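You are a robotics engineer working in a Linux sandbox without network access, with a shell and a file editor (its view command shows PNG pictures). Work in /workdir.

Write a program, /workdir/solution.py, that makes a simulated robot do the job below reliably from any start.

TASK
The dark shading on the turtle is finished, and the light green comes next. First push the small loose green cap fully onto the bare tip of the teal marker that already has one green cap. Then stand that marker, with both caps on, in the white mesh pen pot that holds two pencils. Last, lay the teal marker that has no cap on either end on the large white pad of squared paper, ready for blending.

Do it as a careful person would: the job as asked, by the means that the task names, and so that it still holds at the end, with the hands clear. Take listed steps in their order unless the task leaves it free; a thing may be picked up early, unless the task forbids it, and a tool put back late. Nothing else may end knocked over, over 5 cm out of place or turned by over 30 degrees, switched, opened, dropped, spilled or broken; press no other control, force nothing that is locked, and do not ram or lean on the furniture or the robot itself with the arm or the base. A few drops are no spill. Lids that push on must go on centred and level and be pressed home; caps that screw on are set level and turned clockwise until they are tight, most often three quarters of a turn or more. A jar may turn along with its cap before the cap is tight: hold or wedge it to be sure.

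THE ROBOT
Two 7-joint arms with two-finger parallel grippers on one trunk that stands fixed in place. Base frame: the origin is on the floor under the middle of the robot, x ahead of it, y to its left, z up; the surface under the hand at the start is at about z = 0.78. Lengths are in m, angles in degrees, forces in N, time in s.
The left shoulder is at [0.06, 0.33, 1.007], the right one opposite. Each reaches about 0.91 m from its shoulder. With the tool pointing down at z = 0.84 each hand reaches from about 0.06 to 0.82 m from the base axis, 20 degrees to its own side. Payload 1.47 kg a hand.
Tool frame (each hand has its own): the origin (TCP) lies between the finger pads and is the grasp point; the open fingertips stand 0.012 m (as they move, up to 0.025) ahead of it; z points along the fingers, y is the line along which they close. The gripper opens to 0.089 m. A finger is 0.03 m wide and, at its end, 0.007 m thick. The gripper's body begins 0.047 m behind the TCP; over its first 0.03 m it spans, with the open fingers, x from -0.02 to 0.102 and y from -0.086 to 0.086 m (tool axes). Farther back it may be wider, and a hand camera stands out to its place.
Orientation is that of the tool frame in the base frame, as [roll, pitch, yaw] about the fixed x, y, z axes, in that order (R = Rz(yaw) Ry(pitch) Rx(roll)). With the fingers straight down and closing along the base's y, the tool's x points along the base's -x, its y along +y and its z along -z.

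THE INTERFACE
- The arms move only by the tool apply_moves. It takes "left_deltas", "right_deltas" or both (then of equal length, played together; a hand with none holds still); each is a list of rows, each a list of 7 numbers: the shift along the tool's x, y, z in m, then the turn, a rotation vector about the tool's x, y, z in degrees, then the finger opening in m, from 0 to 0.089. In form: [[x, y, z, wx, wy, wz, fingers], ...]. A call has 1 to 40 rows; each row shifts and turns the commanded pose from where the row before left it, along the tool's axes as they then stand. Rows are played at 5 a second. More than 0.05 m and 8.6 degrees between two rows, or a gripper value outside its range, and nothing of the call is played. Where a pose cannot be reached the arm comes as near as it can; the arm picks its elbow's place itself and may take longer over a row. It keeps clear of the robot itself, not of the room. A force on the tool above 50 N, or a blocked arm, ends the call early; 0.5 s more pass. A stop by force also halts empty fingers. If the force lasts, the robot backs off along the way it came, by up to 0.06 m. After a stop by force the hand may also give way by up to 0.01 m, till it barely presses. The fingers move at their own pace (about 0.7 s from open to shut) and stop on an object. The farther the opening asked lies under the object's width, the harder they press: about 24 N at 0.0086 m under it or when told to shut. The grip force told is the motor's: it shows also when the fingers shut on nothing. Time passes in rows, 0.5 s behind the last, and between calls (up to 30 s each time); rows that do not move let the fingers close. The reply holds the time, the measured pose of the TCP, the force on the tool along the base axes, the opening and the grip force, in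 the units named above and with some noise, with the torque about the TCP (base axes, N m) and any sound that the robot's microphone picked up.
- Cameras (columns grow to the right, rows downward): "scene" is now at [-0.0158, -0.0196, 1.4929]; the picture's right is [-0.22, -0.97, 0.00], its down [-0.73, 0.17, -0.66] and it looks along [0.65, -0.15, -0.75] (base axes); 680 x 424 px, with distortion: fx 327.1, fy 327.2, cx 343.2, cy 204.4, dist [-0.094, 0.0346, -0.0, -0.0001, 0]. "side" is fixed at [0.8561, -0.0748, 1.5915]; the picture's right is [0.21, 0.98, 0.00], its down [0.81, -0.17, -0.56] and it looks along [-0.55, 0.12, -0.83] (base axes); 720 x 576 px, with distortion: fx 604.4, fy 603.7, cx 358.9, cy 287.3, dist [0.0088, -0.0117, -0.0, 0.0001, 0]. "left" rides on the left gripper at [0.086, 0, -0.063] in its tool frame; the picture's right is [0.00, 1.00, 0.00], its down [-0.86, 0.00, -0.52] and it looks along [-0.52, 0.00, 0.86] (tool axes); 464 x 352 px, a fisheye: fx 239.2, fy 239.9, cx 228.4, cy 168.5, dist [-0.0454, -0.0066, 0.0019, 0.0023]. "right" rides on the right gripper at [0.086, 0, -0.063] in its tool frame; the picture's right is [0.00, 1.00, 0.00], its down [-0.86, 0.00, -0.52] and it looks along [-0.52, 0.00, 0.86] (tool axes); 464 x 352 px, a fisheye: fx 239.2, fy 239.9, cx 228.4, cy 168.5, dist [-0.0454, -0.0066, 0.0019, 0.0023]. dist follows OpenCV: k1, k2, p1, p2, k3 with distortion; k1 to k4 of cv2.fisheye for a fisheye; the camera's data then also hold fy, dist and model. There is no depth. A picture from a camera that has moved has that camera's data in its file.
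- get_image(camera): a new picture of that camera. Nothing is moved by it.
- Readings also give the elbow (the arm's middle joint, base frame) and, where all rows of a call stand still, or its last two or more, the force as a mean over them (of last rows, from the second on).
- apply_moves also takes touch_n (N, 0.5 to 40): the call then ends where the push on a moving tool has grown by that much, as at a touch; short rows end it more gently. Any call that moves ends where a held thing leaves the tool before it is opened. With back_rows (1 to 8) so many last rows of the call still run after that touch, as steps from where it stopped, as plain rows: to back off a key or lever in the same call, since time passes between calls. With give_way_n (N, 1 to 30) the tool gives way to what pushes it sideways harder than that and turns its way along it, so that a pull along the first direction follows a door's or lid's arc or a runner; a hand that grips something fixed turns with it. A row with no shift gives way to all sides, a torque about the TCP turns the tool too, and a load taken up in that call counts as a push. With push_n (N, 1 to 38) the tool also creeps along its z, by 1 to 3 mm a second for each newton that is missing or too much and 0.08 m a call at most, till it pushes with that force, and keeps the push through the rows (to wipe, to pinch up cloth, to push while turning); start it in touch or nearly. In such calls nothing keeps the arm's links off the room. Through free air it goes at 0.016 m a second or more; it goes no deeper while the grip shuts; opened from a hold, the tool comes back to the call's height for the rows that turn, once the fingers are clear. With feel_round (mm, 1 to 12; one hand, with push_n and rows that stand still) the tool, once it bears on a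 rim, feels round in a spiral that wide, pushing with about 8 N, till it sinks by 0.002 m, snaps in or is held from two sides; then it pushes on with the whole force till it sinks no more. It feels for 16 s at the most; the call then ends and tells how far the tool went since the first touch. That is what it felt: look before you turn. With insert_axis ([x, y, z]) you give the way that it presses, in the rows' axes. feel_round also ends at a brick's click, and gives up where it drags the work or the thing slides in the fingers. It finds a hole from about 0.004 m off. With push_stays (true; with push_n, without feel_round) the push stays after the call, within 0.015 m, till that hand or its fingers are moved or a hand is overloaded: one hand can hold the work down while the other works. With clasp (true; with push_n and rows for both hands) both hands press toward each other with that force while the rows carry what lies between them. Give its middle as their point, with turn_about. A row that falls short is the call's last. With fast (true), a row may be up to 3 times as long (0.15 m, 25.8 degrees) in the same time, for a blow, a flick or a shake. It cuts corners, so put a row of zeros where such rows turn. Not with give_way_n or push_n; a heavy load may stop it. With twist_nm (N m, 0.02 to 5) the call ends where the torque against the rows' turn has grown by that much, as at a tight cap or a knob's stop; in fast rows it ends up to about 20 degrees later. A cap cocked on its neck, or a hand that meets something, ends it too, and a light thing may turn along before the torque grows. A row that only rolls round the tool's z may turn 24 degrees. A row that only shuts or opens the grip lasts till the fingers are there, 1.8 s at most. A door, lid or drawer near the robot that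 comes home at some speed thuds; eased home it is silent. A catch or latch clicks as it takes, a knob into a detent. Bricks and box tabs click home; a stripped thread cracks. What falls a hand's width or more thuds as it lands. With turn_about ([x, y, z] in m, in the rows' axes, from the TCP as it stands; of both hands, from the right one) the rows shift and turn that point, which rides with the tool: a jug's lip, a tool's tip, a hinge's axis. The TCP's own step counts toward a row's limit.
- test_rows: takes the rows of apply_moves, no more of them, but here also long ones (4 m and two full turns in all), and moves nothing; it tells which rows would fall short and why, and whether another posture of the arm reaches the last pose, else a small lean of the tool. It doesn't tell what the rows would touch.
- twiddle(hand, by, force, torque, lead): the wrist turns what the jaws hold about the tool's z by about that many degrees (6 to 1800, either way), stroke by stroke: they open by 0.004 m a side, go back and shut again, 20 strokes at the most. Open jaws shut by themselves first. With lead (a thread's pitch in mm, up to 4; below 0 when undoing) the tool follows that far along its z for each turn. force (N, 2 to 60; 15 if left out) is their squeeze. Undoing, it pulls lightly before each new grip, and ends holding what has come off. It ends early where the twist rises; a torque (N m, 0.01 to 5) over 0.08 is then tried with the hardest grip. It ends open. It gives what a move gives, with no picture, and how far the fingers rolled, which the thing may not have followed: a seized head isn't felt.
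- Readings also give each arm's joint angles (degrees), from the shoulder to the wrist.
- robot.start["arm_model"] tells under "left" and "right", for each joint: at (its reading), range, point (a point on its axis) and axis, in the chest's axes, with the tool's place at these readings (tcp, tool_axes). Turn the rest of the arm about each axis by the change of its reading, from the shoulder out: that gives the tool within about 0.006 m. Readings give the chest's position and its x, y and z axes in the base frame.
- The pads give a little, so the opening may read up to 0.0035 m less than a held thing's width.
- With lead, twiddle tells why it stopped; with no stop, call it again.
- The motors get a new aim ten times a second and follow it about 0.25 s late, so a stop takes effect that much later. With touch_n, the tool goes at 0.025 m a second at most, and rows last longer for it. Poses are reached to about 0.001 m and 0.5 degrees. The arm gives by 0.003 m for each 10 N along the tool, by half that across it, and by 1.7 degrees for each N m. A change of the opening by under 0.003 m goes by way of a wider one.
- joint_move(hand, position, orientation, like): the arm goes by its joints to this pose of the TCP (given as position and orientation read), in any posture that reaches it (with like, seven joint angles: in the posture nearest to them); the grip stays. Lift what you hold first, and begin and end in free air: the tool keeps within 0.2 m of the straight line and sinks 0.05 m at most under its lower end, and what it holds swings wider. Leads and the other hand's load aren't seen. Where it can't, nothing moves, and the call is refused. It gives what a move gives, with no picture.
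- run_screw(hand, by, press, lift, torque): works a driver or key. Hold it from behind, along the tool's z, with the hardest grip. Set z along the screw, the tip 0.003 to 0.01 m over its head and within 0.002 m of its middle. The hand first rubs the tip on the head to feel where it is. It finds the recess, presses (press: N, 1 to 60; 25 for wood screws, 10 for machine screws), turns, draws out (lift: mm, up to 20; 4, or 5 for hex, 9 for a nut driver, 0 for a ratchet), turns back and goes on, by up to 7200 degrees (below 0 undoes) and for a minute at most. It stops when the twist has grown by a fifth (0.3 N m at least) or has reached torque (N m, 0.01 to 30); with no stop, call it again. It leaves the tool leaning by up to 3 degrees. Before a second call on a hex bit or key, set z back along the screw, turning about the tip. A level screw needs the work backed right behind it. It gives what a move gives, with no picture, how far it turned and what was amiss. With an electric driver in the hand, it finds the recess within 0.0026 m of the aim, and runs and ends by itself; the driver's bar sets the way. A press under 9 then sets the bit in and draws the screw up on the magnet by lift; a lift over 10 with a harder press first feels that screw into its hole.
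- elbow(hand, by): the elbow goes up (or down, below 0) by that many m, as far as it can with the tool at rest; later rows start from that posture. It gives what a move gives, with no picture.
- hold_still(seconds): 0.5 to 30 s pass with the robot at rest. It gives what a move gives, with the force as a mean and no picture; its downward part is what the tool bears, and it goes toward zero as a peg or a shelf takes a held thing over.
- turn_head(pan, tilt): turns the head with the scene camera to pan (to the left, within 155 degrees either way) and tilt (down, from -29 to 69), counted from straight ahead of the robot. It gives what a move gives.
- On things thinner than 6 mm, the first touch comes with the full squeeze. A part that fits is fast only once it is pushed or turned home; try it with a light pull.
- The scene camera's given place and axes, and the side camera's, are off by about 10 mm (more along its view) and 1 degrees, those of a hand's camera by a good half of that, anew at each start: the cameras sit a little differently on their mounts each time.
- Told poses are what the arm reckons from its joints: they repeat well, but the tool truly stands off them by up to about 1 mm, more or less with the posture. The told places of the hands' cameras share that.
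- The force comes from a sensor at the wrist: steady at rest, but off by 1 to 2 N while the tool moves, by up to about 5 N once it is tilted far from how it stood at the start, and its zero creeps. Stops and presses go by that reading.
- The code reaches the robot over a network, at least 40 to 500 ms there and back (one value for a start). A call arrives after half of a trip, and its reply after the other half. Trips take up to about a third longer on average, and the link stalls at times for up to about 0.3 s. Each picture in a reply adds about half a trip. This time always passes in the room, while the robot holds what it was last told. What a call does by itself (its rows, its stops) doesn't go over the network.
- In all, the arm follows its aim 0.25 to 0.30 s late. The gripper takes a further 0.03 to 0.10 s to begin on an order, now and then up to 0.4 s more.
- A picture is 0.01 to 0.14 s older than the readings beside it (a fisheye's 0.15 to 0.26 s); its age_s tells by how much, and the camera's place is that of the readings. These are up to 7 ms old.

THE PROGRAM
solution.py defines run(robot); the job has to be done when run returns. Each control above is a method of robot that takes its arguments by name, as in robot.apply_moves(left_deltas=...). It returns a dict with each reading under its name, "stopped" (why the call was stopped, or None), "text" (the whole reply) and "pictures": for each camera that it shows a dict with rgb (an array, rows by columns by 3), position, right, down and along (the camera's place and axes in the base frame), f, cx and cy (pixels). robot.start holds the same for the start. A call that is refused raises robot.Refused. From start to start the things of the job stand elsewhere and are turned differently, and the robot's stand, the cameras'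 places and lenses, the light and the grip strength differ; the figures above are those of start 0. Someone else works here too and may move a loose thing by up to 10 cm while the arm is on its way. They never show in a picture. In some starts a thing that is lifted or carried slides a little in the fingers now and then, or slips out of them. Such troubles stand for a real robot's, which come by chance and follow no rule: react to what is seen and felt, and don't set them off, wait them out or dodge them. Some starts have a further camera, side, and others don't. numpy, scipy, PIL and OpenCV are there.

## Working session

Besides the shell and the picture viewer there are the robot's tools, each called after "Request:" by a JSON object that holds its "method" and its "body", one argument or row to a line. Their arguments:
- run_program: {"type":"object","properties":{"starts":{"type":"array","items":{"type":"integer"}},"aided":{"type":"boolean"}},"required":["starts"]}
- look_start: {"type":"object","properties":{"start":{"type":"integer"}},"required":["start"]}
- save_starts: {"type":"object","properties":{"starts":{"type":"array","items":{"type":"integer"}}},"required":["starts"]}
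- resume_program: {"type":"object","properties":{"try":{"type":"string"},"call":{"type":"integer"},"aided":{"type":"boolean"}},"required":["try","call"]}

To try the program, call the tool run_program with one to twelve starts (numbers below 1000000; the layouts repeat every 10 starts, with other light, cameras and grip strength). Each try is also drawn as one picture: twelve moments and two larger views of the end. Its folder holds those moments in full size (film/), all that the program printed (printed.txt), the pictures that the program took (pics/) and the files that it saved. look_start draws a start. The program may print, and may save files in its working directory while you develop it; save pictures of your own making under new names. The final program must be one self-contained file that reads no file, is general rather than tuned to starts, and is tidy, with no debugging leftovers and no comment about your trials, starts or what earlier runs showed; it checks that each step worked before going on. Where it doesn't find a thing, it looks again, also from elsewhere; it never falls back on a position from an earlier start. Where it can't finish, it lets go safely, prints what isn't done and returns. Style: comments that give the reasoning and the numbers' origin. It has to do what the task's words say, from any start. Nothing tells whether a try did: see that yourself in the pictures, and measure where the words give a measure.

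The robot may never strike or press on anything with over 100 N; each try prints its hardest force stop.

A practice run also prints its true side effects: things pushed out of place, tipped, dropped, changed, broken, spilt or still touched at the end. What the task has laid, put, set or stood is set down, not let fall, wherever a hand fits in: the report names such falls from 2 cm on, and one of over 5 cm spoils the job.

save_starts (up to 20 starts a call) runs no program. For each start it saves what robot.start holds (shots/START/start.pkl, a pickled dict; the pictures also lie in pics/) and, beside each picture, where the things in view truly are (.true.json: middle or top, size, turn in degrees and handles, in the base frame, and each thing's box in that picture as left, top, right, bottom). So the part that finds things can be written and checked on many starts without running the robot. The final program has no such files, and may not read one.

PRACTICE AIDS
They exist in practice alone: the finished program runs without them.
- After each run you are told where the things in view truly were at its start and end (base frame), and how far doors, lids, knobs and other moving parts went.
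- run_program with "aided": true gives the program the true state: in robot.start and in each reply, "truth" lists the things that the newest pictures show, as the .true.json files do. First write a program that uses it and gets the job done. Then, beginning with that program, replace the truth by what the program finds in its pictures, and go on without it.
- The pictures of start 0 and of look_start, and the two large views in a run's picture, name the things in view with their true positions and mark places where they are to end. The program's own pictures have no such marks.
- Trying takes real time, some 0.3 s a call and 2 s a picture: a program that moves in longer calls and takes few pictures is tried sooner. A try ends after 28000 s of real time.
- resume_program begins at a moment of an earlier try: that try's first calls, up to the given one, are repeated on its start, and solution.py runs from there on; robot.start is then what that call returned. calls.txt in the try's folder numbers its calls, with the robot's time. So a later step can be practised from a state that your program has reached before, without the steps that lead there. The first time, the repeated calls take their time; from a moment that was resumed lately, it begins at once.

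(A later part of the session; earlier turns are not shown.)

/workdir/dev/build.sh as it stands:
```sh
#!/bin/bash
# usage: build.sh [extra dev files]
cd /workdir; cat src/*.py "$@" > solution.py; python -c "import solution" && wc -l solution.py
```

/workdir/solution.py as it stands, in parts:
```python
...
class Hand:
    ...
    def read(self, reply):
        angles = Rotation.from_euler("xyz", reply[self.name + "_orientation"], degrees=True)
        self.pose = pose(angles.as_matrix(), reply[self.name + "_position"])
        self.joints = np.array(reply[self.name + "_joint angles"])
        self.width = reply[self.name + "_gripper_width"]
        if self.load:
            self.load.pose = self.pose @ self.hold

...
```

```bash
cd /workdir && dev/build.sh && wc -l solution.py && python -c "import ast;ast.parse(open('solution.py').read())" && sed -n 1,420p solution.py
```

```text
1718 solution.py
1718 solution.py
"""Caps a marker, stands it in the pen pot and lays the other marker on the pad.

The hand cameras are first calibrated on the grain of the table. Each thing is then found by fitting
a model of its shape and colours to their pictures, and is looked at again just before a hand acts
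on it. One hand holds the marker out while the other presses the cap on. Each step is checked; after
a mishap the step starts anew from what the hands hold and the cameras see by then.
"""

import functools
import itertools

import cv2
import numpy as np
from scipy import ndimage
from scipy.spatial.distance import cdist
from scipy.spatial.transform import Rotation

# ---------------------------------------------------------------- geometry
# Poses are 4 x 4 matrices in the base frame, lengths are in m.

EX, EY, EZ = np.eye(3)


def unit(v):
    v = np.asarray(v, float)
    return v / (np.linalg.norm(v, axis=-1, keepdims=True) + 1e-12)


def pose(axes=np.eye(3), origin=(0, 0, 0)):
    T = np.eye(4)
    T[:3, :3], T[:3, 3] = axes, origin
    return T


def shift(v):
    return pose(origin=v)


def turn(axis, degrees):
    return pose(Rotation.from_rotvec(unit(axis) * np.radians(degrees)).as_matrix())


def frame(origin, z, y):
    """The pose at origin with this z axis and with its y axis as near to y as can be."""
    z = unit(z)
    y = unit(y - z * np.dot(y, z))
    return pose(np.column_stack([np.cross(y, z), y, z]), origin)


def nudge(v):
    """The pose made of a shift v[:3] and a rotation vector v[3:6] (radians)."""
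    return pose(cv2.Rodrigues(np.asarray(v[3:6], float))[0], v[:3])


def inverse(T):
    return pose(T[:3, :3].T, -T[:3, :3].T @ T[:3, 3])


def apply(T, points):
    """Points given in the axes of T, in the base frame; with a stack of poses, once for each."""
    moved = np.asarray(points, float) @ np.swapaxes(T[..., :3, :3], -1, -2)
    return moved + (T[:3, 3] if T.ndim == 2 else T[:, None, :3, 3])


def heading(degrees):
    """Level unit vectors, counted from the base's x toward its y."""
    a = np.radians(degrees)
    return np.stack([np.cos(a), np.sin(a), np.zeros_like(a)], -1)


def planar(spots, yaws):
    """A stack of level poses: each yaw at each spot."""
    T = np.tile([turn(EZ, yaw) for yaw in yaws], (len(spots), 1, 1))
    T[:, :3, 3] = np.repeat(spots, len(yaws), 0)
    return T


def difference(A, B):
    """How far pose B is from pose A: (m, degrees)."""
    D = inverse(A) @ B
    return np.linalg.norm(D[:3, 3]), np.degrees(Rotation.from_matrix(D[:3, :3]).magnitude())


def downward(position, yaw, lean=(0, 0)):
    """A tool pose with the fingers down and the camera looking toward the heading yaw.
    lean (degrees) swings the fingers toward the base's x and y."""
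    R = Rotation.from_rotvec([lean[1], -lean[0], 0], degrees=True) * Rotation.from_euler("xyz", [180, 0, 180 + yaw], degrees=True)
    return pose(R.as_matrix(), position)


def move_balls(poses, balls):
    """Shapes are covered by balls: rows of x, y, z, radius. Places them as apply places points."""
    centres = apply(np.asarray(poses), balls[:, :3])
    return np.concatenate([centres, balls[:, 3:] + 0 * centres[..., :1]], -1)


def gaps(stack, others):
    """For each set of balls in a stack, its least gap to the other balls."""
    return np.array([(cdist(own[:, :3], others[:, :3]) - own[:, 3:] - others[:, 3]).min(initial=1) for own in stack])


def lowest(stack):
    """For each set of balls in a stack, the height of its lowest point."""
    return (stack[..., 2] - stack[..., 3]).min(-1)


def to_segment(points, a, b):
    """Distances of points from the straight piece a-b."""
    s = np.clip((points - a) @ (b - a) / np.dot(b - a, b - a), 0, 1)
    return np.linalg.norm(points - a - s[..., None] * (b - a), axis=-1)


def climb(score, T, middle, normal, reach, angle, count=5):
    """The best-scoring pose near T on ever finer grids. It slides in the plane with this normal by
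    about reach, and turns in it about its own point middle by about angle."""
    for scale in 0.5 ** np.arange(4):
        steps = np.linspace(-scale, scale, count if scale == 1 else 5)
        plane = frame(apply(T, middle), normal, np.eye(3)[np.abs(normal).argmin()])
        spots = np.array(list(itertools.product(steps * reach, steps * reach, [0])))
        poses = plane @ planar(spots, np.unique(steps * angle)) @ inverse(plane) @ T
        scores = score(poses)
        T = poses[scores.argmax()]
    return scores.max(), T


def robust_fit(residuals, x, spread, tolerance, steps=4):
    """Gauss-Newton fit of x, which is expected at 0 within spread. The residuals come in units of
    their noise; those well beyond tolerance are mismatches and count little."""
    for _ in range(steps):
        r = residuals(x)
        J = np.column_stack([(residuals(x + 0.01 * d) - r) / 0.01 for d in np.diag(spread)])
        weight = 1 / (1 + (r / tolerance) ** 2)
        x = x - spread * np.linalg.solve(J.T * weight @ J + np.eye(len(x)), J.T @ (weight * r) + x / spread)
    return x


# ---------------------------------------------------------------- arm kinematics

class Chain:
    """The joints of one arm, from robot.start["arm_model"]; works on many postures at once."""

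    def __init__(self, model, chest):
        self.zero = np.radians(model["at"])
        # With the forearm rolled further than this, or the wrist bent backward, the arm's postures are hard to foresee.
        self.limits = np.array(model["range"])
        self.limits[4], self.limits[5, 0] = (-115, 115), 0
        self.points = apply(chest, model["point"])
        self.axes = unit(model["axis"]) @ chest[:3, :3].T
        self.tool = chest @ pose(Rotation.from_matrix(np.transpose(model["tool_axes"])).as_matrix(), model["tcp"])

    def forward(self, q):
        """Tool poses, joint places and joint axes for postures q (n x 7, radians)."""
        R, t = np.tile(np.eye(3), (len(q), 1, 1)), np.zeros((len(q), 3))
        points, axes = [], []
        for i in range(7):
            points.append(R @ self.points[i] + t)
            axes.append(R @ self.axes[i])
            R = R @ Rotation.from_rotvec((q[:, i:i + 1] - self.zero[i]) * self.axes[i]).as_matrix()
            t = points[-1] - R @ self.points[i]
        T = np.tile(np.eye(4), (len(q), 1, 1))
        T[:, :3, :3], T[:, :3, 3] = R @ self.tool[:3, :3], R @ self.tool[:3, 3] + t
        return T, np.stack(points, 1), np.stack(axes, 1)

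    def solve(self, goals, start):
        """Postures for tool poses, and a strain for each: about 0 if easy, infinite if out of reach.
        The arm has a joint to spare and moves its joints as little as it can, so the posture
        nearest to start is the one it will take. Postures are in degrees."""
        goals, start = np.array(goals), np.radians(start)
        q = np.tile(start, (len(goals), 1))
        # A first guess: swing the shoulder toward the goal and leave the rest of the turn to the last joint.
        out, now = goals[:, :2, 3] - self.points[0, :2], self.forward(q[:1])[0][0, :2, 3] - self.points[0, :2]
        q[:, 0] += self.axes[0, 2] * (np.arctan2(out[:, 1], out[:, 0]) - np.arctan2(now[1], now[0]))
        T, _, axes = self.forward(q)
        D = T[:, :3, :3].transpose(0, 2, 1) @ goals[:, :3, :3]
        q[:, 6] += np.sum(axes[:, 6] * T[:, :3, 2], 1) * np.arctan2(D[:, 1, 0] - D[:, 0, 1], D[:, 0, 0] + D[:, 1, 1])
        lever, pull = 0.2, 0.003 ** 2  # weigh a turn against a shift, and staying near start against both
        for _ in range(22):
            q[:, 6] = (q[:, 6] + np.pi) % (2 * np.pi) - np.pi
            T, points, axes = self.forward(q)
            spin = Rotation.from_matrix(goals[:, :3, :3] @ T[:, :3, :3].transpose(0, 2, 1)).as_rotvec()
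            miss = np.hstack([goals[:, :3, 3] - T[:, :3, 3], lever * spin])
            Jt = np.concatenate([np.cross(axes, T[:, None, :3, 3] - points), lever * axes], 2)
            damping = 3 * pull + 0.3 * np.sum(miss ** 2, 1)
            q = q + np.linalg.solve(Jt @ Jt.transpose(0, 2, 1) + damping[:, None, None] * np.eye(7),
                                    Jt @ miss[..., None] + pull * (start - q)[..., None])[..., 0]
        q = np.degrees(q)
        spare = np.minimum(q - self.limits[:, 0], self.limits[:, 1] - q).min(1)
        # Shoulder to wrist is 0.649 m with the arm straight; it moves badly over the last few cm.
        stretch = np.linalg.norm(points[:, 4] - points[:, 0], axis=1)
        strain = 3 * np.maximum(0, 1 - spare / 35) ** 2 + (np.maximum(0, stretch - 0.58) / 0.05) ** 2
        strain[(np.linalg.norm(miss, axis=1) > 0.002) | (spare < 4) | (stretch > 0.638)] = np.inf
        return q, strain


# ---------------------------------------------------------------- cameras

TEAL, GREEN, WHITE, RED = range(4)


def ramp(value, none, full):
    return np.clip((value - none) / (full - none), 0, 1)


def log_colour(rgb):
    """log(R / G), log(B / G) and log G: light and shade change only the last. 6 tames the grain of black."""
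    r, g, b = np.moveaxis(np.log(rgb + 6), -1, 0)
    return np.stack([r - g, b - g, g], -1)


def wood_tint(views, table):
    """The middling colour of the work area, which is the wood's as this camera renders it."""
    points = Chart((0.3, -0.45), (0.7, 0.45), table, 0.005).points
    return np.median(np.vstack([log_colour(view.sample(points)[view.shows(points)]) for view in views]), 0)


class View:
    """One picture with its camera. mount is what calibration found to add to the told pose, tint is
    the wood's colour in this camera, screens are boxes (pose, corner, opposite corner) that hide things."""

    def __init__(self, picture, mount=np.eye(4), tint=None, screens=()):
        self.rgb, self.tint, self.screens = np.asarray(picture["rgb"], np.float32), tint, screens
        axes = np.column_stack([picture["right"], picture["down"], picture["along"]])
        self.told = pose(Rotation.from_matrix(axes).as_matrix(), picture["position"])
        self.pose = self.told @ mount
        self.focal = np.array([picture["f"], picture.get("fy", picture["f"])])
        self.centre = np.array([picture["cx"], picture["cy"]])
        self.dist = np.concatenate([picture.get("dist", []), np.zeros(5)])
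        self.fisheye = picture.get("model") == "fisheye"

    def colours(self):
        """How surely each pixel is TEAL, GREEN, WHITE and RED, from 0 to 1. With white paper at (0, 0),
        (log R/G, log B/G) measures (0.18, -0.19) for the wood, (-0.1 to -0.8, 0.1) for a barrel,
        (-0.3, -1) for a cap and (1, -0.1) for the red pencil."""
        u, v, light = np.moveaxis(log_colour(cv2.GaussianBlur(self.rgb, (0, 0), 0.6)) - self.tint, -1, 0)
        # The exposure changes from picture to picture, so brightness is counted from the wood in this one.
        light = light - np.median(np.append(light[np.hypot(u, v) < 0.08], 0))
        u, v = u + 0.18, v - 0.19
        teal = ramp(u, -0.02, -0.18) * ramp(v, -0.32, -0.18) * ramp(light, 0.35, 0.05) * ramp(light, -2.2, -1.8)
        green = ramp(v, -0.25, -0.55) * ramp(u, 0.02, -0.12)
        white = ramp(light + v, -0.15, 0.35) * ramp(np.hypot(u, v), 0.24, 0.12)
        return np.float32(np.stack([teal, green, white, ramp(u, 0.3, 0.6) * ramp(v, -0.45, -0.3)], -1))

    def _stretch(self, angle):
        k = self.dist
        return angle * (1 + k[0] * angle ** 2 + k[1] * angle ** 4 + k[2] * angle ** 6 + k[3] * angle ** 8)

    def project(self, points):
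        """Pixels of points; far outside the picture for those the lens doesn't take in."""
        P = (np.asarray(points) - self.pose[:3, 3]) @ self.pose[:3, :3]
        radius = np.linalg.norm(P[..., :2], axis=-1, keepdims=True) + 1e-12
        angle = np.arctan2(radius, P[..., 2:])
        if self.fisheye:
            flat = P[..., :2] / radius * self._stretch(angle)
        else:
            k1, k2, p1, p2, k3 = self.dist[:5]
            x, y = np.moveaxis(P[..., :2] / np.maximum(P[..., 2:], 1e-3), -1, 0)
            r2 = x * x + y * y
            gain = 1 + r2 * (k1 + r2 * (k2 + r2 * k3))
            flat = np.stack([x * gain + 2 * p1 * x * y + p2 * (r2 + 2 * x * x),
                             y * gain + p1 * (r2 + 2 * y * y) + 2 * p2 * x * y], -1)
        # The fisheyes' image circle ends a little over 1 rad from the axis.
        return np.where(angle < 1.02, flat * self.focal + self.centre, -1e3)

    def rays(self, pixels):
        """Directions of a fisheye's pixels in the camera's own axes."""
        flat = (pixels - self.centre) / self.focal
        radius = np.linalg.norm(flat, axis=-1, keepdims=True) + 1e-12
        angles = np.linspace(0, 1.4, 700)
        angle = np.interp(radius, self._stretch(angles), angles)
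        return np.concatenate([flat / radius * np.sin(angle), np.cos(angle)], -1)

    def depth(self):
        """How far each pixel sees before a screen is in the way; 0 along the picture's border."""
        depth = np.pad(np.full(np.array(self.rgb.shape[:2]) - 6, 9, np.float32), 3)
        if self.screens:
            rays = np.float32(self.rays(np.indices(depth.shape[::-1]).T)).reshape(-1, 3).T
        for T, low, high in self.screens:
            camera = np.float32(inverse(T) @ self.pose)
            a, b = (np.float32([low, high])[..., None] - camera[:3, 3:]) / (camera[:3, :3] @ rays + 1e-9)
            enter, leave = np.minimum(a, b).max(0), np.maximum(a, b).min(0)
            depth = np.minimum(depth, np.where((0 < enter) & (enter < leave), enter, 9).reshape(depth.shape))
        return depth

    def shows(self, points):
        """Which points lie in the picture and aren't behind a screen."""
        return self.sample(points, cv2.erode(self.depth, np.ones((3, 3)))) > np.linalg.norm(points - self.pose[:3, 3], axis=-1)

    def sample(self, points, image=None):
        """The picture's colours (or another image's values) where these points appear."""
        return pick(self.rgb if image is None else image, self.project(points))


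def pick(image, pixels):
    """Bilinear values of an image at pixels (... x 2); 0 outside."""
    grid = np.asarray(pixels, np.float32)
    flat = grid.reshape(-1, 2)
    padded = np.resize(flat, (len(flat) // 512 + 1, 512, 2))  # cv2.remap limits each side's length
    values = cv2.remap(image, padded, None, cv2.INTER_LINEAR)
    return values.reshape((-1,) + image.shape[2:])[:len(flat)].reshape(grid.shape[:-1] + image.shape[2:])


class Chart:
    """A level grid of points (rows along x, columns along y) on which pictures are laid flat."""

    def __init__(self, low, high, z, step):
        self.low, self.step, self.z = np.asarray(low, float), step, z
        count = np.round((np.asarray(high) - self.low) / step).astype(int) + 1
        self.points = self.place(np.moveaxis(np.indices(count), 0, -1))

    def place(self, cells):
        xy = self.low + np.asarray(cells) * self.step
        return np.concatenate([xy, np.full(xy.shape[:-1] + (1,), self.z)], -1)


def match_grain(a, b, table, reach):
    """Rays of two views that meet the same bit of wood grain, found by correlating patches of
    both pictures laid flat on the table; reach is the largest shift looked for, in chart cells."""
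    middle = (a.pose[:2, 3] + b.pose[:2, 3]) / 2
    chart = Chart(middle - 0.3, middle + 0.3, table, 0.0012)
    flat, both = [], True
    for view in (a, b):
        pixels = view.project(chart.points)
        grey = np.log(pick(view.rgb, pixels).mean(-1) + 20)
        flat.append(cv2.GaussianBlur(grey, (0, 0), 0.9) - cv2.GaussianBlur(grey, (0, 0), 5))
        # The camera's own fingers begin just under the picture's middle.
        both = both & np.all((pixels > 2) & (pixels < [view.rgb.shape[1] - 3, view.centre[1] + 0.12 * view.focal[1]]), -1)
    half = 16
    rim = half + reach
    both = ndimage.minimum_filter(both, 2 * half + 5)
    here, there = [], []
    for i, j in itertools.product(range(rim, len(both) - rim, 14), repeat=2):
        if not both[i, j]:
            continue
        score = cv2.matchTemplate(flat[1][i - rim:i + rim + 1, j - rim:j + rim + 1],
                                  flat[0][i - half:i + half + 1, j - half:j + half + 1], cv2.TM_CCOEFF_NORMED)
        u, v = np.unravel_index(score.argmax(), score.shape)
        if score[u, v] < 0.65 or min(u, v) == 0 or max(u, v) == 2 * reach:
            continue
        s = score[u - 1:u + 2, v - 1:v + 2]
        twist = (s[2, 2] - s[2, 0] - s[0, 2] + s[0, 0]) / 4
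        bend = np.array([[s[2, 1] - 2 * s[1, 1] + s[0, 1], twist], [twist, s[1, 2] - 2 * s[1, 1] + s[1, 0]]])
        if np.linalg.eigvalsh(bend).max() > -0.03:  # a patch with one straight edge slides along it
            continue
        here.append([i, j])
        there.append([i + u - reach, j + v - reach] - np.linalg.solve(bend, [s[2, 1] - s[0, 1], s[1, 2] - s[1, 0]]) / 2)
    return [unit(apply(inverse(view.pose), chart.place(np.reshape(cells, (-1, 2))))) for view, cells in ((a, here), (b, there))]


def calibrate(groups, table):
    """Finds how each hand camera truly sits, and the table's height, from groups of views of the
    table (one group a camera): only the right values make the grain of all views coincide.
    Gives the mounts, the height and for each camera the number of patches that agree."""
    views = [(k, view) for k, group in enumerate(groups) for view in group]
    # The unknowns and their told errors: each mount (6 mm, 0.6 degrees), each view's arm pose
    # (under 1 mm) and last the table's height.
    spread = np.array([0.006, 0.006, 0.006, 0.01, 0.01, 0.01] * len(groups)
                      + [0.0004, 0.0004, 0.0004, 0.001, 0.001, 0.001] * len(views) + [0.003])
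    x = np.zeros(len(spread))

    def poses(x):
        parts = [nudge(v) for v in x[:-1].reshape(-1, 6)]
        return [view.told @ parts[k] @ parts[len(groups) + i] for i, (k, view) in enumerate(views)]

    def misses(x):
        """Where the two rays of each match meet the table apart, in pixels (of about 1/240 rad)."""
        found, Ts = [], poses(x)
        for pair, rays in matches:
            ends, heights = [], [Ts[i][2, 3] - table - x[-1] for i in pair]
            for i, ray, height in zip(pair, rays, heights):
                d = ray @ Ts[i][:3, :3].T
                ends.append(Ts[i][:2, 3] - d[:, :2] * height / d[:, 2:])
            found.append((ends[0] - ends[1]) / np.mean(heights) * 240)
        return found

    pairs = [(i, j) for i, j in itertools.combinations(range(len(views)), 2) if views[i][0] == views[j][0]]
    for reach, noises in ((28, (10, 3, 1)), (6, (1, 0.5)), (3, (0.5,))):
        matches = [((i, j), match_grain(views[i][1], views[j][1], table + x[-1], reach)) for i, j in pairs]
        for noise in noises:
            x = robust_fit(lambda v: np.concatenate(misses(v)).ravel() / noise, x, spread, 1, 3)
        for (_, view), T in zip(views, poses(x)):
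            view.pose = T
    agreed = np.zeros(len(groups), int)
    for ((i, _), _), miss in zip(matches, misses(x)):
        agreed[views[i][0]] += np.sum(np.linalg.norm(miss, axis=1) < 0.8)
    return [nudge(v) for v in x[:6 * len(groups)].reshape(-1, 6)], table + x[-1], agreed


# ---------------------------------------------------------------- the things and how they look
# Sizes were measured in calibrated close-up pictures. A marker's z axis points to its brush tip
# from the shoulder of its barrel. A cap's points from its mouth to its closed end, so a cap that
# is fully on has the same pose as its marker.

HALF = 0.0066  # barrel and caps are rounded squares, twice this across
CAP_LENGTH, BARREL_LENGTH, TIP_LENGTH = 0.035, 0.089, 0.029
POT_RADIUS, POT_HEIGHT, POT_FLOOR = 0.0395, 0.0973, 0.004  # to the middle of the rim's 4 mm wire
PENCIL_LENGTH, PENCIL_RADIUS = 0.172, 0.004
PAD_SIDE, PAD_HEIGHT = 0.188, 0.004
CARD_LENGTH, CARD_WIDTH, TURTLE = 0.208, 0.066, 0.06  # the green shell is this far from the card's middle
WORK_AREA = (0.2, -0.6), (0.84, 0.6)  # from the table's front edge to the end of the arms' reach

# Parts of a pen-like thing: (from z, to z, half width there, half width here, colour).
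CAP_PARTS = [(0, CAP_LENGTH, HALF, HALF, GREEN)]
BARREL = [(-BARREL_LENGTH, 0, HALF, HALF, TEAL)]
BRUSH_END = [(0, 0.012, 0.0047, 0.0047, TEAL), (0.012, 0.019, 0.0047, 0.0027, TEAL), (0.019, TIP_LENGTH, 0.0027, 0.0006, GREEN)]
FINE_END = [(-0.115, -0.108, 0.001, 0.0025, GREEN), (-0.108, -0.103, 0.0025, 0.0047, TEAL), (-0.103, -BARREL_LENGTH, 0.0047, 0.0047, TEAL)]
FINE_CAP = [(-BARREL_LENGTH - CAP_LENGTH, -BARREL_LENGTH, HALF, HALF, GREEN)]


def on_section(direction, half):
    """Points of a pen's section |x|^p + |y|^p = half^p: a rounded square (p = 4), but round (p = 2) toward the tips."""
    p = np.where(half < HALF, 2, 4)
    return direction * half / np.sum(np.abs(direction) ** p, -1, keepdims=True) ** (1 / p)


def spots_of(colour, view, z, step, spread=2):
    """The points of a level grid over the work area where the picture has this colour within spread steps."""
    points = Chart(*WORK_AREA, z, step).points
    return points[ndimage.maximum_filter(view.sample(points, view.colours)[..., colour], spread) > 0.4]
```

```bash
cd /workdir && sed -n 420,780p solution.py
```

```text
    return points[ndimage.maximum_filter(view.sample(points, view.colours)[..., colour], spread) > 0.4]


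def mean_in_sight(values, shown, least=1):
    """The mean of the values in sight along the last axis; thinned with zeros if fewer than least are."""
    return np.sum(values * shown, -1) / np.maximum(np.sum(shown, -1), least)


class Thing:
    """Something of the job. Each kind offers guesses(), a stack of poses at which a picture might show
    it, which are good to play degrees; score(), how well the picture bears each out, from 0 to about 1, where
    sure is above what anything else on the table reaches; and study(), to take in the details."""
    middle = np.zeros(3)

    def __init__(self, name):
        self.name = name
        self.pose = None  # while its place isn't known
        self.last = None  # its pose before that, unless it fell
        self.clue = None  # where its middle was last, or where the head's camera saw it
        self.views = []  # the last pictures that showed it, since it was last touched
        self.clear = True  # whether these showed its details

    def own_balls(self):
        """Balls that cover what of it stands in a hand's way, in its own axes."""
        return np.zeros((0, 4))

    def balls(self):
        """The same in the base frame. While its place is in doubt, the hands keep off where it was."""
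        T = self.last if self.pose is None else self.pose
        return np.zeros((0, 4)) if T is None else move_balls(T, self.own_balls())

    def lose(self):
        if self.pose is not None:
            self.pose, self.last, self.clue, self.views = None, self.pose, apply(self.pose, self.middle), []


class Pen(Thing):
    """A marker."""
    play, sure = 4, 0.45

    def __init__(self, name, parts):
        super().__init__(name)
        self.parts = parts

    @property
    def ends(self):
        return self.parts[0][0], self.parts[-1][1]

    @property
    def middle(self):
        return EZ * np.mean(self.ends)

    def own_balls(self):
        low, high = self.ends
        z = np.linspace(low + HALF, high - HALF, int((high - low) / 0.012) + 1)
        return np.column_stack([0 * z, 0 * z, z, 0 * z + HALF])

    def profile(self, z):
        """Half widths and colours at these places along it."""
        start, end, wide, narrow, colour = np.array(self.parts)[np.searchsorted([part[1] for part in self.parts[:-1]], z)].T
        return wide + (narrow - wide) * (z - start) / (end - start), colour.astype(int)

    def lying(self, spots, yaws):
        return planar(spots, yaws) @ frame([0, 0, 0], EX, EY) @ shift(-self.middle)

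    def guesses(self, view, table):
        poses = self.lying(spots_of(TEAL, view, table + HALF, 0.004), np.arange(0, 360, 6))
        z = np.linspace(*self.ends, 10)[1:-1]
        spine = view.sample(apply(poses, np.outer(z, EZ)), view.colours)[:, np.arange(len(z)), self.profile(z)[1]]
        return poses[spine.mean(1) > 0.35]

    def outline(self, poses, view):
        """Its outline in a view, for a stack of poses: the points and the way outward at each, in its own
        axes, then their colours and which of them belong to its two ends."""
        eye = np.einsum("nij,ni->nj", poses[:, :3, :3], view.pose[:3, 3] - poses[:, :3, 3])[:, None]
        near = unit(eye * [1, 1, 0])
        across = np.cross(EZ, near)
        points, outward, colours = [], [], []
        z = np.linspace(self.ends[0] + 0.002, self.ends[1] - 0.002, 32)
        half, colour = self.profile(z)
        for way in (1, -1):
            normal = unit(way * across + near * HALF / np.linalg.norm(eye[..., :2], axis=-1, keepdims=True))
            # The line of sight grazes a rounded square toward the cube root of its normal.
            points.append(on_section(np.where(half[:, None] < HALF, normal, np.cbrt(normal)), half[:, None]) + np.outer(z, EZ))
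            outward.append(normal + 0 * points[-1])
            colours.append(colour)
        seams = [(part[1], 1) for part, after in zip(self.parts, self.parts[1:]) if part[4] != after[4]]
        spread = np.linspace(-0.6, 0.6, 5)[:, None]
        for z, way in [(self.ends[0], -1), (self.ends[1], 1)] + seams:
            half, colour = self.profile(np.full(len(spread), z))
            # An end whose face is in sight has its outline on the far side.
            facing = (z in self.ends) & ((eye[..., 2:] - z) * way > 0)
            points.append(on_section(np.where(facing, -near, near) + across * spread, half[:, None]) + z * EZ)
            outward.append(way * unit(np.cross(eye - points[-1], across)))
            colours.append(colour)
        piece = np.repeat(np.arange(len(colours)), [len(colour) for colour in colours])
        return np.hstack(points), np.hstack(outward), np.hstack(colours), (piece == 2) | (piece == 3)

    def score(self, poses, view, alone=True):
        """Its colours have to show inside its outline and to stop there. Each quarter of its length has
        to fit and nothing may go on beyond its ends, or one marker or cap would pass for the other;
        but not so where it isn't alone: in fingers or in the pot."""
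        points, outward, colour, end = self.outline(poses, view)
        rim = apply(poses, points)
        pixels = view.project(rim)
        step = view.project(apply(poses, points + outward * 0.001)) - pixels  # for 1 mm
        blur, index = unit(step), np.arange(len(colour))
        half = self.profile(points[0, :, 2])[0]
        fit = gloss = goes_on = 0
        for margin in (0.5, 1.5, 3.5):  # mm: wide margins find it, narrow ones place it
            inside = pick(view.colours, pixels - np.minimum(margin, half[:, None] * 1000) * step - 0.5 * blur)
            outside = pick(view.colours, pixels + margin * step + 1.5 * blur)
            fit += inside[:, index, colour] * (1 - outside[:, index, colour]) / 3
            gloss += inside[..., WHITE] / 3
            goes_on += outside[:, end][..., [TEAL, GREEN]].max(-1).mean(1) / 3
        # A point counts for the length of outline it stands for; thin tips blur away and count less.
        weight = np.linalg.norm(np.gradient(pixels, axis=1), axis=-1)
        weight = np.minimum(weight, 2 * np.median(weight, 1, keepdims=True) + 1) * half / HALF
        # Gloss turns the plastic white, which speaks neither for it nor against it.
        seen = weight * view.shows(rim + unit(view.pose[:3, 3] - rim) * 0.003) * (1 - 0.8 * gloss)
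        fit = np.minimum(fit / (1 - 0.8 * gloss), 1)
        whole = mean_in_sight(fit, seen, weight.sum(1) * (0.7 if alone else 0.15) + 1)
        if not alone:
            return whole
        quarter = np.minimum(np.interp(points[0, :, 2], self.ends, [0, 4]).astype(int), 3) == np.arange(4)[:, None]
        doubt = 0.15 * weight @ quarter.T + 0.1
        quarters = ((fit * seen) @ quarter.T + 0.7 * whole[:, None] * doubt) / (seen @ quarter.T + doubt)
        return (whole + quarters.min(1)) / 2 * (1 - goes_on)

    def study(self, view):
        """Places it exactly. Its height stays: one picture tells that worse than the table does."""
        play = [0.004, 0.004, 0.0001, 0.001, 0.001, np.radians(self.play)]
        self.pose, = fit_outlines([(self, shift(apply(self.pose, self.middle)), play)], [view])


class Cap(Pen):
    """A loose cap, which may stand or lie."""
    play, sure = 24, 0.68

    def __init__(self, name):
        super().__init__(name, CAP_PARTS)

    def guesses(self, view, table):
        return np.concatenate([self.lying(spots_of(GREEN, view, table + HALF, 0.004), np.arange(0, 180, 20)),
                               planar(spots_of(GREEN, view, table + CAP_LENGTH / 2, 0.004, 5), [0]) @ shift(-self.middle)])

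    def score(self, poses, view, alone=True):
        """Lying against the turtle's shell it loses part of its outline. It makes up for that by being
        green from end to end, for which the shell alone is 6 mm too short."""
        core = (heading(np.arange(0, 360, 90))[:, None] * 0.0045 + np.outer(np.linspace(0.002, CAP_LENGTH - 0.002, 8), EZ)).reshape(-1, 3)
        solid = ramp(view.sample(apply(poses, core), view.colours)[..., GREEN].mean(1), 0.9, 0.97)
        return super().score(poses, view, alone) * (1 + 0.25 * solid * (np.abs(poses[:, 2, 2]) < 0.1) * alone)

    def grooves(self, view):
        """How much darker thin lines are where its three grooves belong, 22 to 28 mm from the mouth,
        than at the other end. Grooves give 0.01 to 0.1, plain plastic about 0.001."""
        near = unit(apply(inverse(self.pose), view.pose[:3, 3]) * [1, 1, 0])
        z = np.linspace(0, CAP_LENGTH, 141)
        skin = on_section(near + np.cross(EZ, near) * np.linspace(-0.6, 0.6, 9)[:, None], HALF)[:, None] + np.outer(z, EZ)
        lines = ndimage.black_tophat(log_colour(view.sample(apply(self.pose, skin)))[..., 2].mean(0), 13)
        return (lines - lines[::-1])[(z > 0.0205) & (z < 0.0295)].mean()

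    def twist(self, view):
        """By how many degrees a cap that stands is turned from its pose; fingers would jam on its corners.
        Of a ring just outside its flats, only the four corners are green both at its top and at its foot."""
        angles = np.arange(0, 360, 5)
        rings = heading(angles)[:, None, None] * np.linspace(HALF, 0.009, 9)[:, None, None] + np.outer(self.ends, EZ)
        green = view.sample(apply(self.pose, rings), view.colours)[..., GREEN].min(2).mean(1)
        return np.angle(-green @ np.exp(4j * np.radians(angles)), deg=True) / 4

    def study(self, view):
        """Its outline is the same from both ends; the grooves tell them apart. Seen steeply, as on a cap
        that stands, they may not show at all, but a cap hardly ever comes to stand mouth up."""
        super().study(view)
        if abs(self.pose[2, 2]) > 0.7:
            self.pose = self.pose @ turn(EZ, self.twist(view))
        evidence = sum(map(self.grooves, self.views)) + 0.02 * self.pose[2, 2]
        self.clear = abs(evidence) > 0.008
        if evidence < 0:
            self.pose = self.pose @ shift(EZ * CAP_LENGTH) @ turn(EY, 180)


class Pot(Thing):
    """The pen pot: its pose is on the table under its middle, its pencils are pairs of end points in its axes."""
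    middle, play, sure = EZ * POT_HEIGHT / 2, 0, 0.45
    pencils = ()

    def own_balls(self):
        ring = heading(np.arange(0, 360, 12)) * POT_RADIUS
        wall = np.concatenate([ring + EZ * z for z in POT_HEIGHT * np.array([1, 0.7, 0.4, 0.1])])
        parts = [np.insert(wall, 3, 0.002, 1)]
        parts += [np.insert(np.linspace(*ends, 22), 3, PENCIL_RADIUS, 1) for ends in self.pencils]
        return np.concatenate(parts)

    def guesses(self, view, table):
        return planar(spots_of(WHITE, view, table, 0.004, 11), [0])

    def score(self, poses, view):
        """The mesh hardly shows; the rim is a white ring and the foot a white disc."""
        ring = heading(np.arange(0, 360, 10))

        def white(radius, z):
            return view.sample(apply(poses, ring * radius + EZ * z), view.colours)[..., WHITE]

        def band(z, values):
            return mean_in_sight(values, view.shows(apply(poses, ring * POT_RADIUS + EZ * z)), 24)

        rim = white(POT_RADIUS, POT_HEIGHT) - (white(POT_RADIUS + 0.005, POT_HEIGHT) + white(POT_RADIUS - 0.005, POT_HEIGHT)) / 2
        foot = white(POT_RADIUS - 0.001, 0.009) - white(POT_RADIUS + 0.006, 0.006)  # its wall is 9 mm high
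        return np.sqrt(np.maximum(band(POT_HEIGHT, rim), 0) * np.maximum(band(0, foot), 0))

    def study(self, view):
        """Finds the red and the green pencil, which lean side by side from the floor's edge over the
        opposite rim. Keeps what it knew if they don't show well."""
        reach = POT_RADIUS - 0.0045 - PENCIL_RADIUS
        offsets, yaws = np.arange(-0.016, 0.0161, 0.002), np.arange(0, 360, 3)
        chord = np.sqrt(reach ** 2 - offsets ** 2)
        feet = np.column_stack([-chord, offsets, 0 * chord + POT_FLOOR + PENCIL_RADIUS])
        slopes = unit(np.column_stack([2 * chord, 0 * chord, POT_HEIGHT - feet[:, 2]]))
        # The mesh pales their lower parts, and their upper ends are sharpened.
        points = feet[:, None] + slopes[:, None] * np.linspace(0.04, PENCIL_LENGTH - 0.025, 16)[:, None]
        points = apply(self.pose @ planar([np.zeros(3)], yaws), points.reshape(-1, 3)).reshape(len(yaws), len(offsets), -1, 3)
        across = np.cross(unit(points - view.pose[:3, 3]), unit(points[:, :, -1:] - points[:, :, :1]))
        stripes = [view.sample(points + unit(across) * by, view.colours) for by in (-0.002, 0.002, -0.008, 0.008)]
        # A pencil that points at the camera would fit any speck of its colour, so its seen length counts too.
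        fit = (stripes[0] + stripes[1]) / 2 * (1 - (stripes[2] + stripes[3]) / 2) * ramp(np.linalg.norm(across, axis=-1, keepdims=True), 0, 0.6)
        fit = np.array([mean_in_sight(fit[..., colour], view.shows(points), 12) for colour in (RED, GREEN)])
        # Seen from the side, the offset across the pot hardly shows; small ones are likelier.
        fit -= 300 * offsets ** 2
        both = fit.max(2).sum(0)
        self.clear = both.max() > 0.6
        if self.clear:
            spin = turn(EZ, yaws[both.argmax()])
            self.pencils = [apply(spin, [feet[i], feet[i] + slopes[i] * PENCIL_LENGTH]) for i in fit[:, both.argmax()].argmax(1)]


def border(length, width):
    """Points round a level rectangle, and the way outward at each."""
    steps = np.linspace(-0.46, 0.46, 10)[:, None]
    sides = [(out, np.cross(EZ, out)) for out in (EX, EY, -EX, -EY)]
    return (np.vstack([(out / 2 + along * steps) * [length, width, 0] for out, along in sides]),
            np.repeat([out for out, _ in sides], len(steps), 0))


def paper_edge(view, poses, points, outward, creamier):
    """How well each point lies on the edge of white paper, which may lie on other paper that is
    less creamy (creamier = 1) or more so (-1); pad and card differ by 0.04 in log(R / B)."""
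    pixels = [view.project(apply(poses, points + outward * way)) for way in (-1, 1)]
    white = [pick(view.colours, at)[..., WHITE] for at in pixels]
    cream = [log_colour(pick(view.rgb, at)) @ [1, -1, 0] for at in pixels]
    return white[0] * np.maximum(1 - white[1], 0.6 * ramp(creamier * (cream[0] - cream[1]), 0.01, 0.04))


class Pad(Thing):
    """The pad: its pose is at the middle of its top, card is the pose of the turtle card in its axes."""
    play, sure = 5, 0.6
    card = None

    def guesses(self, view, table):
        return planar(spots_of(WHITE, view, table + PAD_HEIGHT, 0.012, 5), np.arange(0, 90, 10))

    def score(self, poses, view):
        """A white square of its size, with the turtle on it and with wood or creamier card round it."""
        points, outward = border(PAD_SIDE, PAD_SIDE)
        # Wide margins find it, narrow ones place it.
        edge = np.mean([paper_edge(view, poses, points, outward * margin, -1) for margin in (0.003, 0.007, 0.013)], 0)
        edge *= view.sample(apply(poses, points * 0.7), view.colours)[..., WHITE]
        face = apply(poses, Chart((-0.08, -0.08), (0.08, 0.08), 0, 0.02).points.reshape(-1, 3))
        turtle = view.sample(face, view.colours)[..., GREEN].max(1)
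        return mean_in_sight(edge, view.shows(apply(poses, points)), 30) * (0.7 + 0.3 * (turtle > 0.5))

    def study(self, view):
        """Finds the card by the turtle's shell and by its edges, in the best of the last pictures."""
        points, outward = border(CARD_LENGTH, CARD_WIDTH)
        ring = heading(np.arange(0, 360, 30))

        def score(poses, view):
            green = [view.sample(apply(poses, EX * TURTLE + ring * radius), view.colours)[..., GREEN].mean(1) for radius in (0.01, 0.019)]
            edge = paper_edge(view, poses, points, outward * 0.004, 1) + view.sample(apply(poses, points * 0.9), view.colours)[..., WHITE]
            return (green[0] - green[1]) * mean_in_sight(edge / 2, view.shows(apply(poses, points)), 36)

        best, self.card = 0.3, None
        for view in self.views:
            shells = spots_of(GREEN, view, self.pose[2, 3], 0.005)
            poses = planar(shells[np.linalg.norm(shells - self.pose[:3, 3], axis=1) < PAD_SIDE * 0.7], np.arange(0, 360, 5)) @ shift(-EX * TURTLE)
            if len(poses):
                fit, T = climb(lambda stack: score(stack, view), poses[score(poses, view).argmax()], self.middle, EZ, 0.004, 3)
                if fit > best:
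                    best, self.card = fit, inverse(self.pose) @ T
        self.clear = self.card is not None


# ---------------------------------------------------------------- finding things in pictures

def locate(thing, view, table, near=None, reach=0.15):
    """The few likeliest poses of a thing on the table, if need be only within reach of a point, as
    (score, support, pose), the best first. Support is what the pictures before this one add to it."""
    def support(poses):
        return sum(0.5 * thing.score(poses, earlier) / len(thing.views) for earlier in thing.views)

    def both(poses):
        return thing.score(poses, view) + support(poses)

    poses = thing.guesses(view, table)
    if thing.pose is not None:
        poses = np.concatenate([poses, [thing.pose]])
    if near is not None:
        poses = poses[np.linalg.norm((apply(poses, [thing.middle])[:, 0] - near)[:, :2], axis=1) < reach]
    middles = apply(poses, [thing.middle])[:, 0]
    scores = np.concatenate([[]] + [thing.score(poses[i:i + 2000], view) for i in range(0, len(poses), 2000)])
    found = []
    while len(found) < 6 and scores.max(initial=0) > 0.15:
        i = scores.argmax()
        alike = (np.linalg.norm(middles - middles[i], axis=1) < 0.03) & (poses[:, :3, 2] @ poses[i, :3, 2] > 0.5)
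        starts = poses[np.argsort(-scores * alike)[:min(100, alike.sum())]]
        total, T = climb(both, starts[both(starts).argmax()], thing.middle, EZ, 0.004, thing.play)
        own = thing.score(T[None], view)[0]
        found.append((own, total - own, T))
        scores[alike] = 0
    return sorted(found, key=lambda option: -option[0] - option[1])


def edges_near(pen, T, view, reach):
    """Where the picture has the edges of a pen that is about at pose T, to a quarter of a pixel: the
    points of its outline that have one within reach pixels, the edges' pixels and the way outward."""
    points, outward, colour, _ = pen.outline(T[None], view)
    rim = apply(T, points[0])
    pixels = view.project(rim)
    normal = unit(view.project(apply(T, points[0] + outward[0] * 0.001)) - pixels)
    offsets = np.arange(-reach, reach + 0.1, 0.25)

    def across(image, by):
        return pick(image, pixels[:, None] + normal[:, None] * (offsets + by)[:, None])

    # The colour classes tell which edge is the pen's; the steepest change of the plain picture tells where it is.
    inside, outside = (across(view.colours, by)[np.arange(len(colour)), :, colour] for by in (-1.5, 2.5))
    merit = np.linalg.norm(across(view.rgb, 0.7) - across(view.rgb, -0.7), axis=-1) * np.minimum(2 * inside, 1) * (1 - outside)
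    best = merit.argmax(1)
    good = (merit.max(1) > 8) & (best > 0) & (best < len(offsets) - 1) & view.shows(rim + unit(view.pose[:3, 3] - rim) * 0.003)
    good &= pen.profile(points[0, :, 2])[0] > 0.0012  # the very tips blur away and would seem too short
    return points[0, good], (pixels + normal * offsets[best, None])[good], normal[good]


def fit_outlines(pens, views, reach=6):
    """Poses that lay the outlines of pens exactly on the edges in the views, which are up to reach pixels
    away. Each comes as (pen, some axes, how far it is likely to be shifted along and turned about these)."""
    # After calibration each view may still be off by 0.4 mm and 0.1 degrees, and blur moves its edges by up to half a pixel.
    spread = np.concatenate([play for *_, play in pens] + [[0.0004] * 3 + [0.002] * 3 + [0.4]] * len(views))
    x = np.zeros(len(spread))

    def poses(x):
        return [axes @ nudge(x[6 * i:]) @ inverse(axes) @ pen.pose for i, (pen, axes, _) in enumerate(pens)]

    def misses(x):
        Ts, slack, found = poses(x), x[6 * len(pens):].reshape(-1, 7), []
        for (i, k), (points, pixels, normal) in zip(pairs, edges):
            T = views[k].pose @ nudge(slack[k]) @ inverse(views[k].pose) @ Ts[i]
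            found.append(np.sum((views[k].project(apply(T, points)) - pixels) * normal, 1) + slack[k, 6])
        return np.concatenate(found)

    pairs = list(itertools.product(range(len(pens)), range(len(views))))
```

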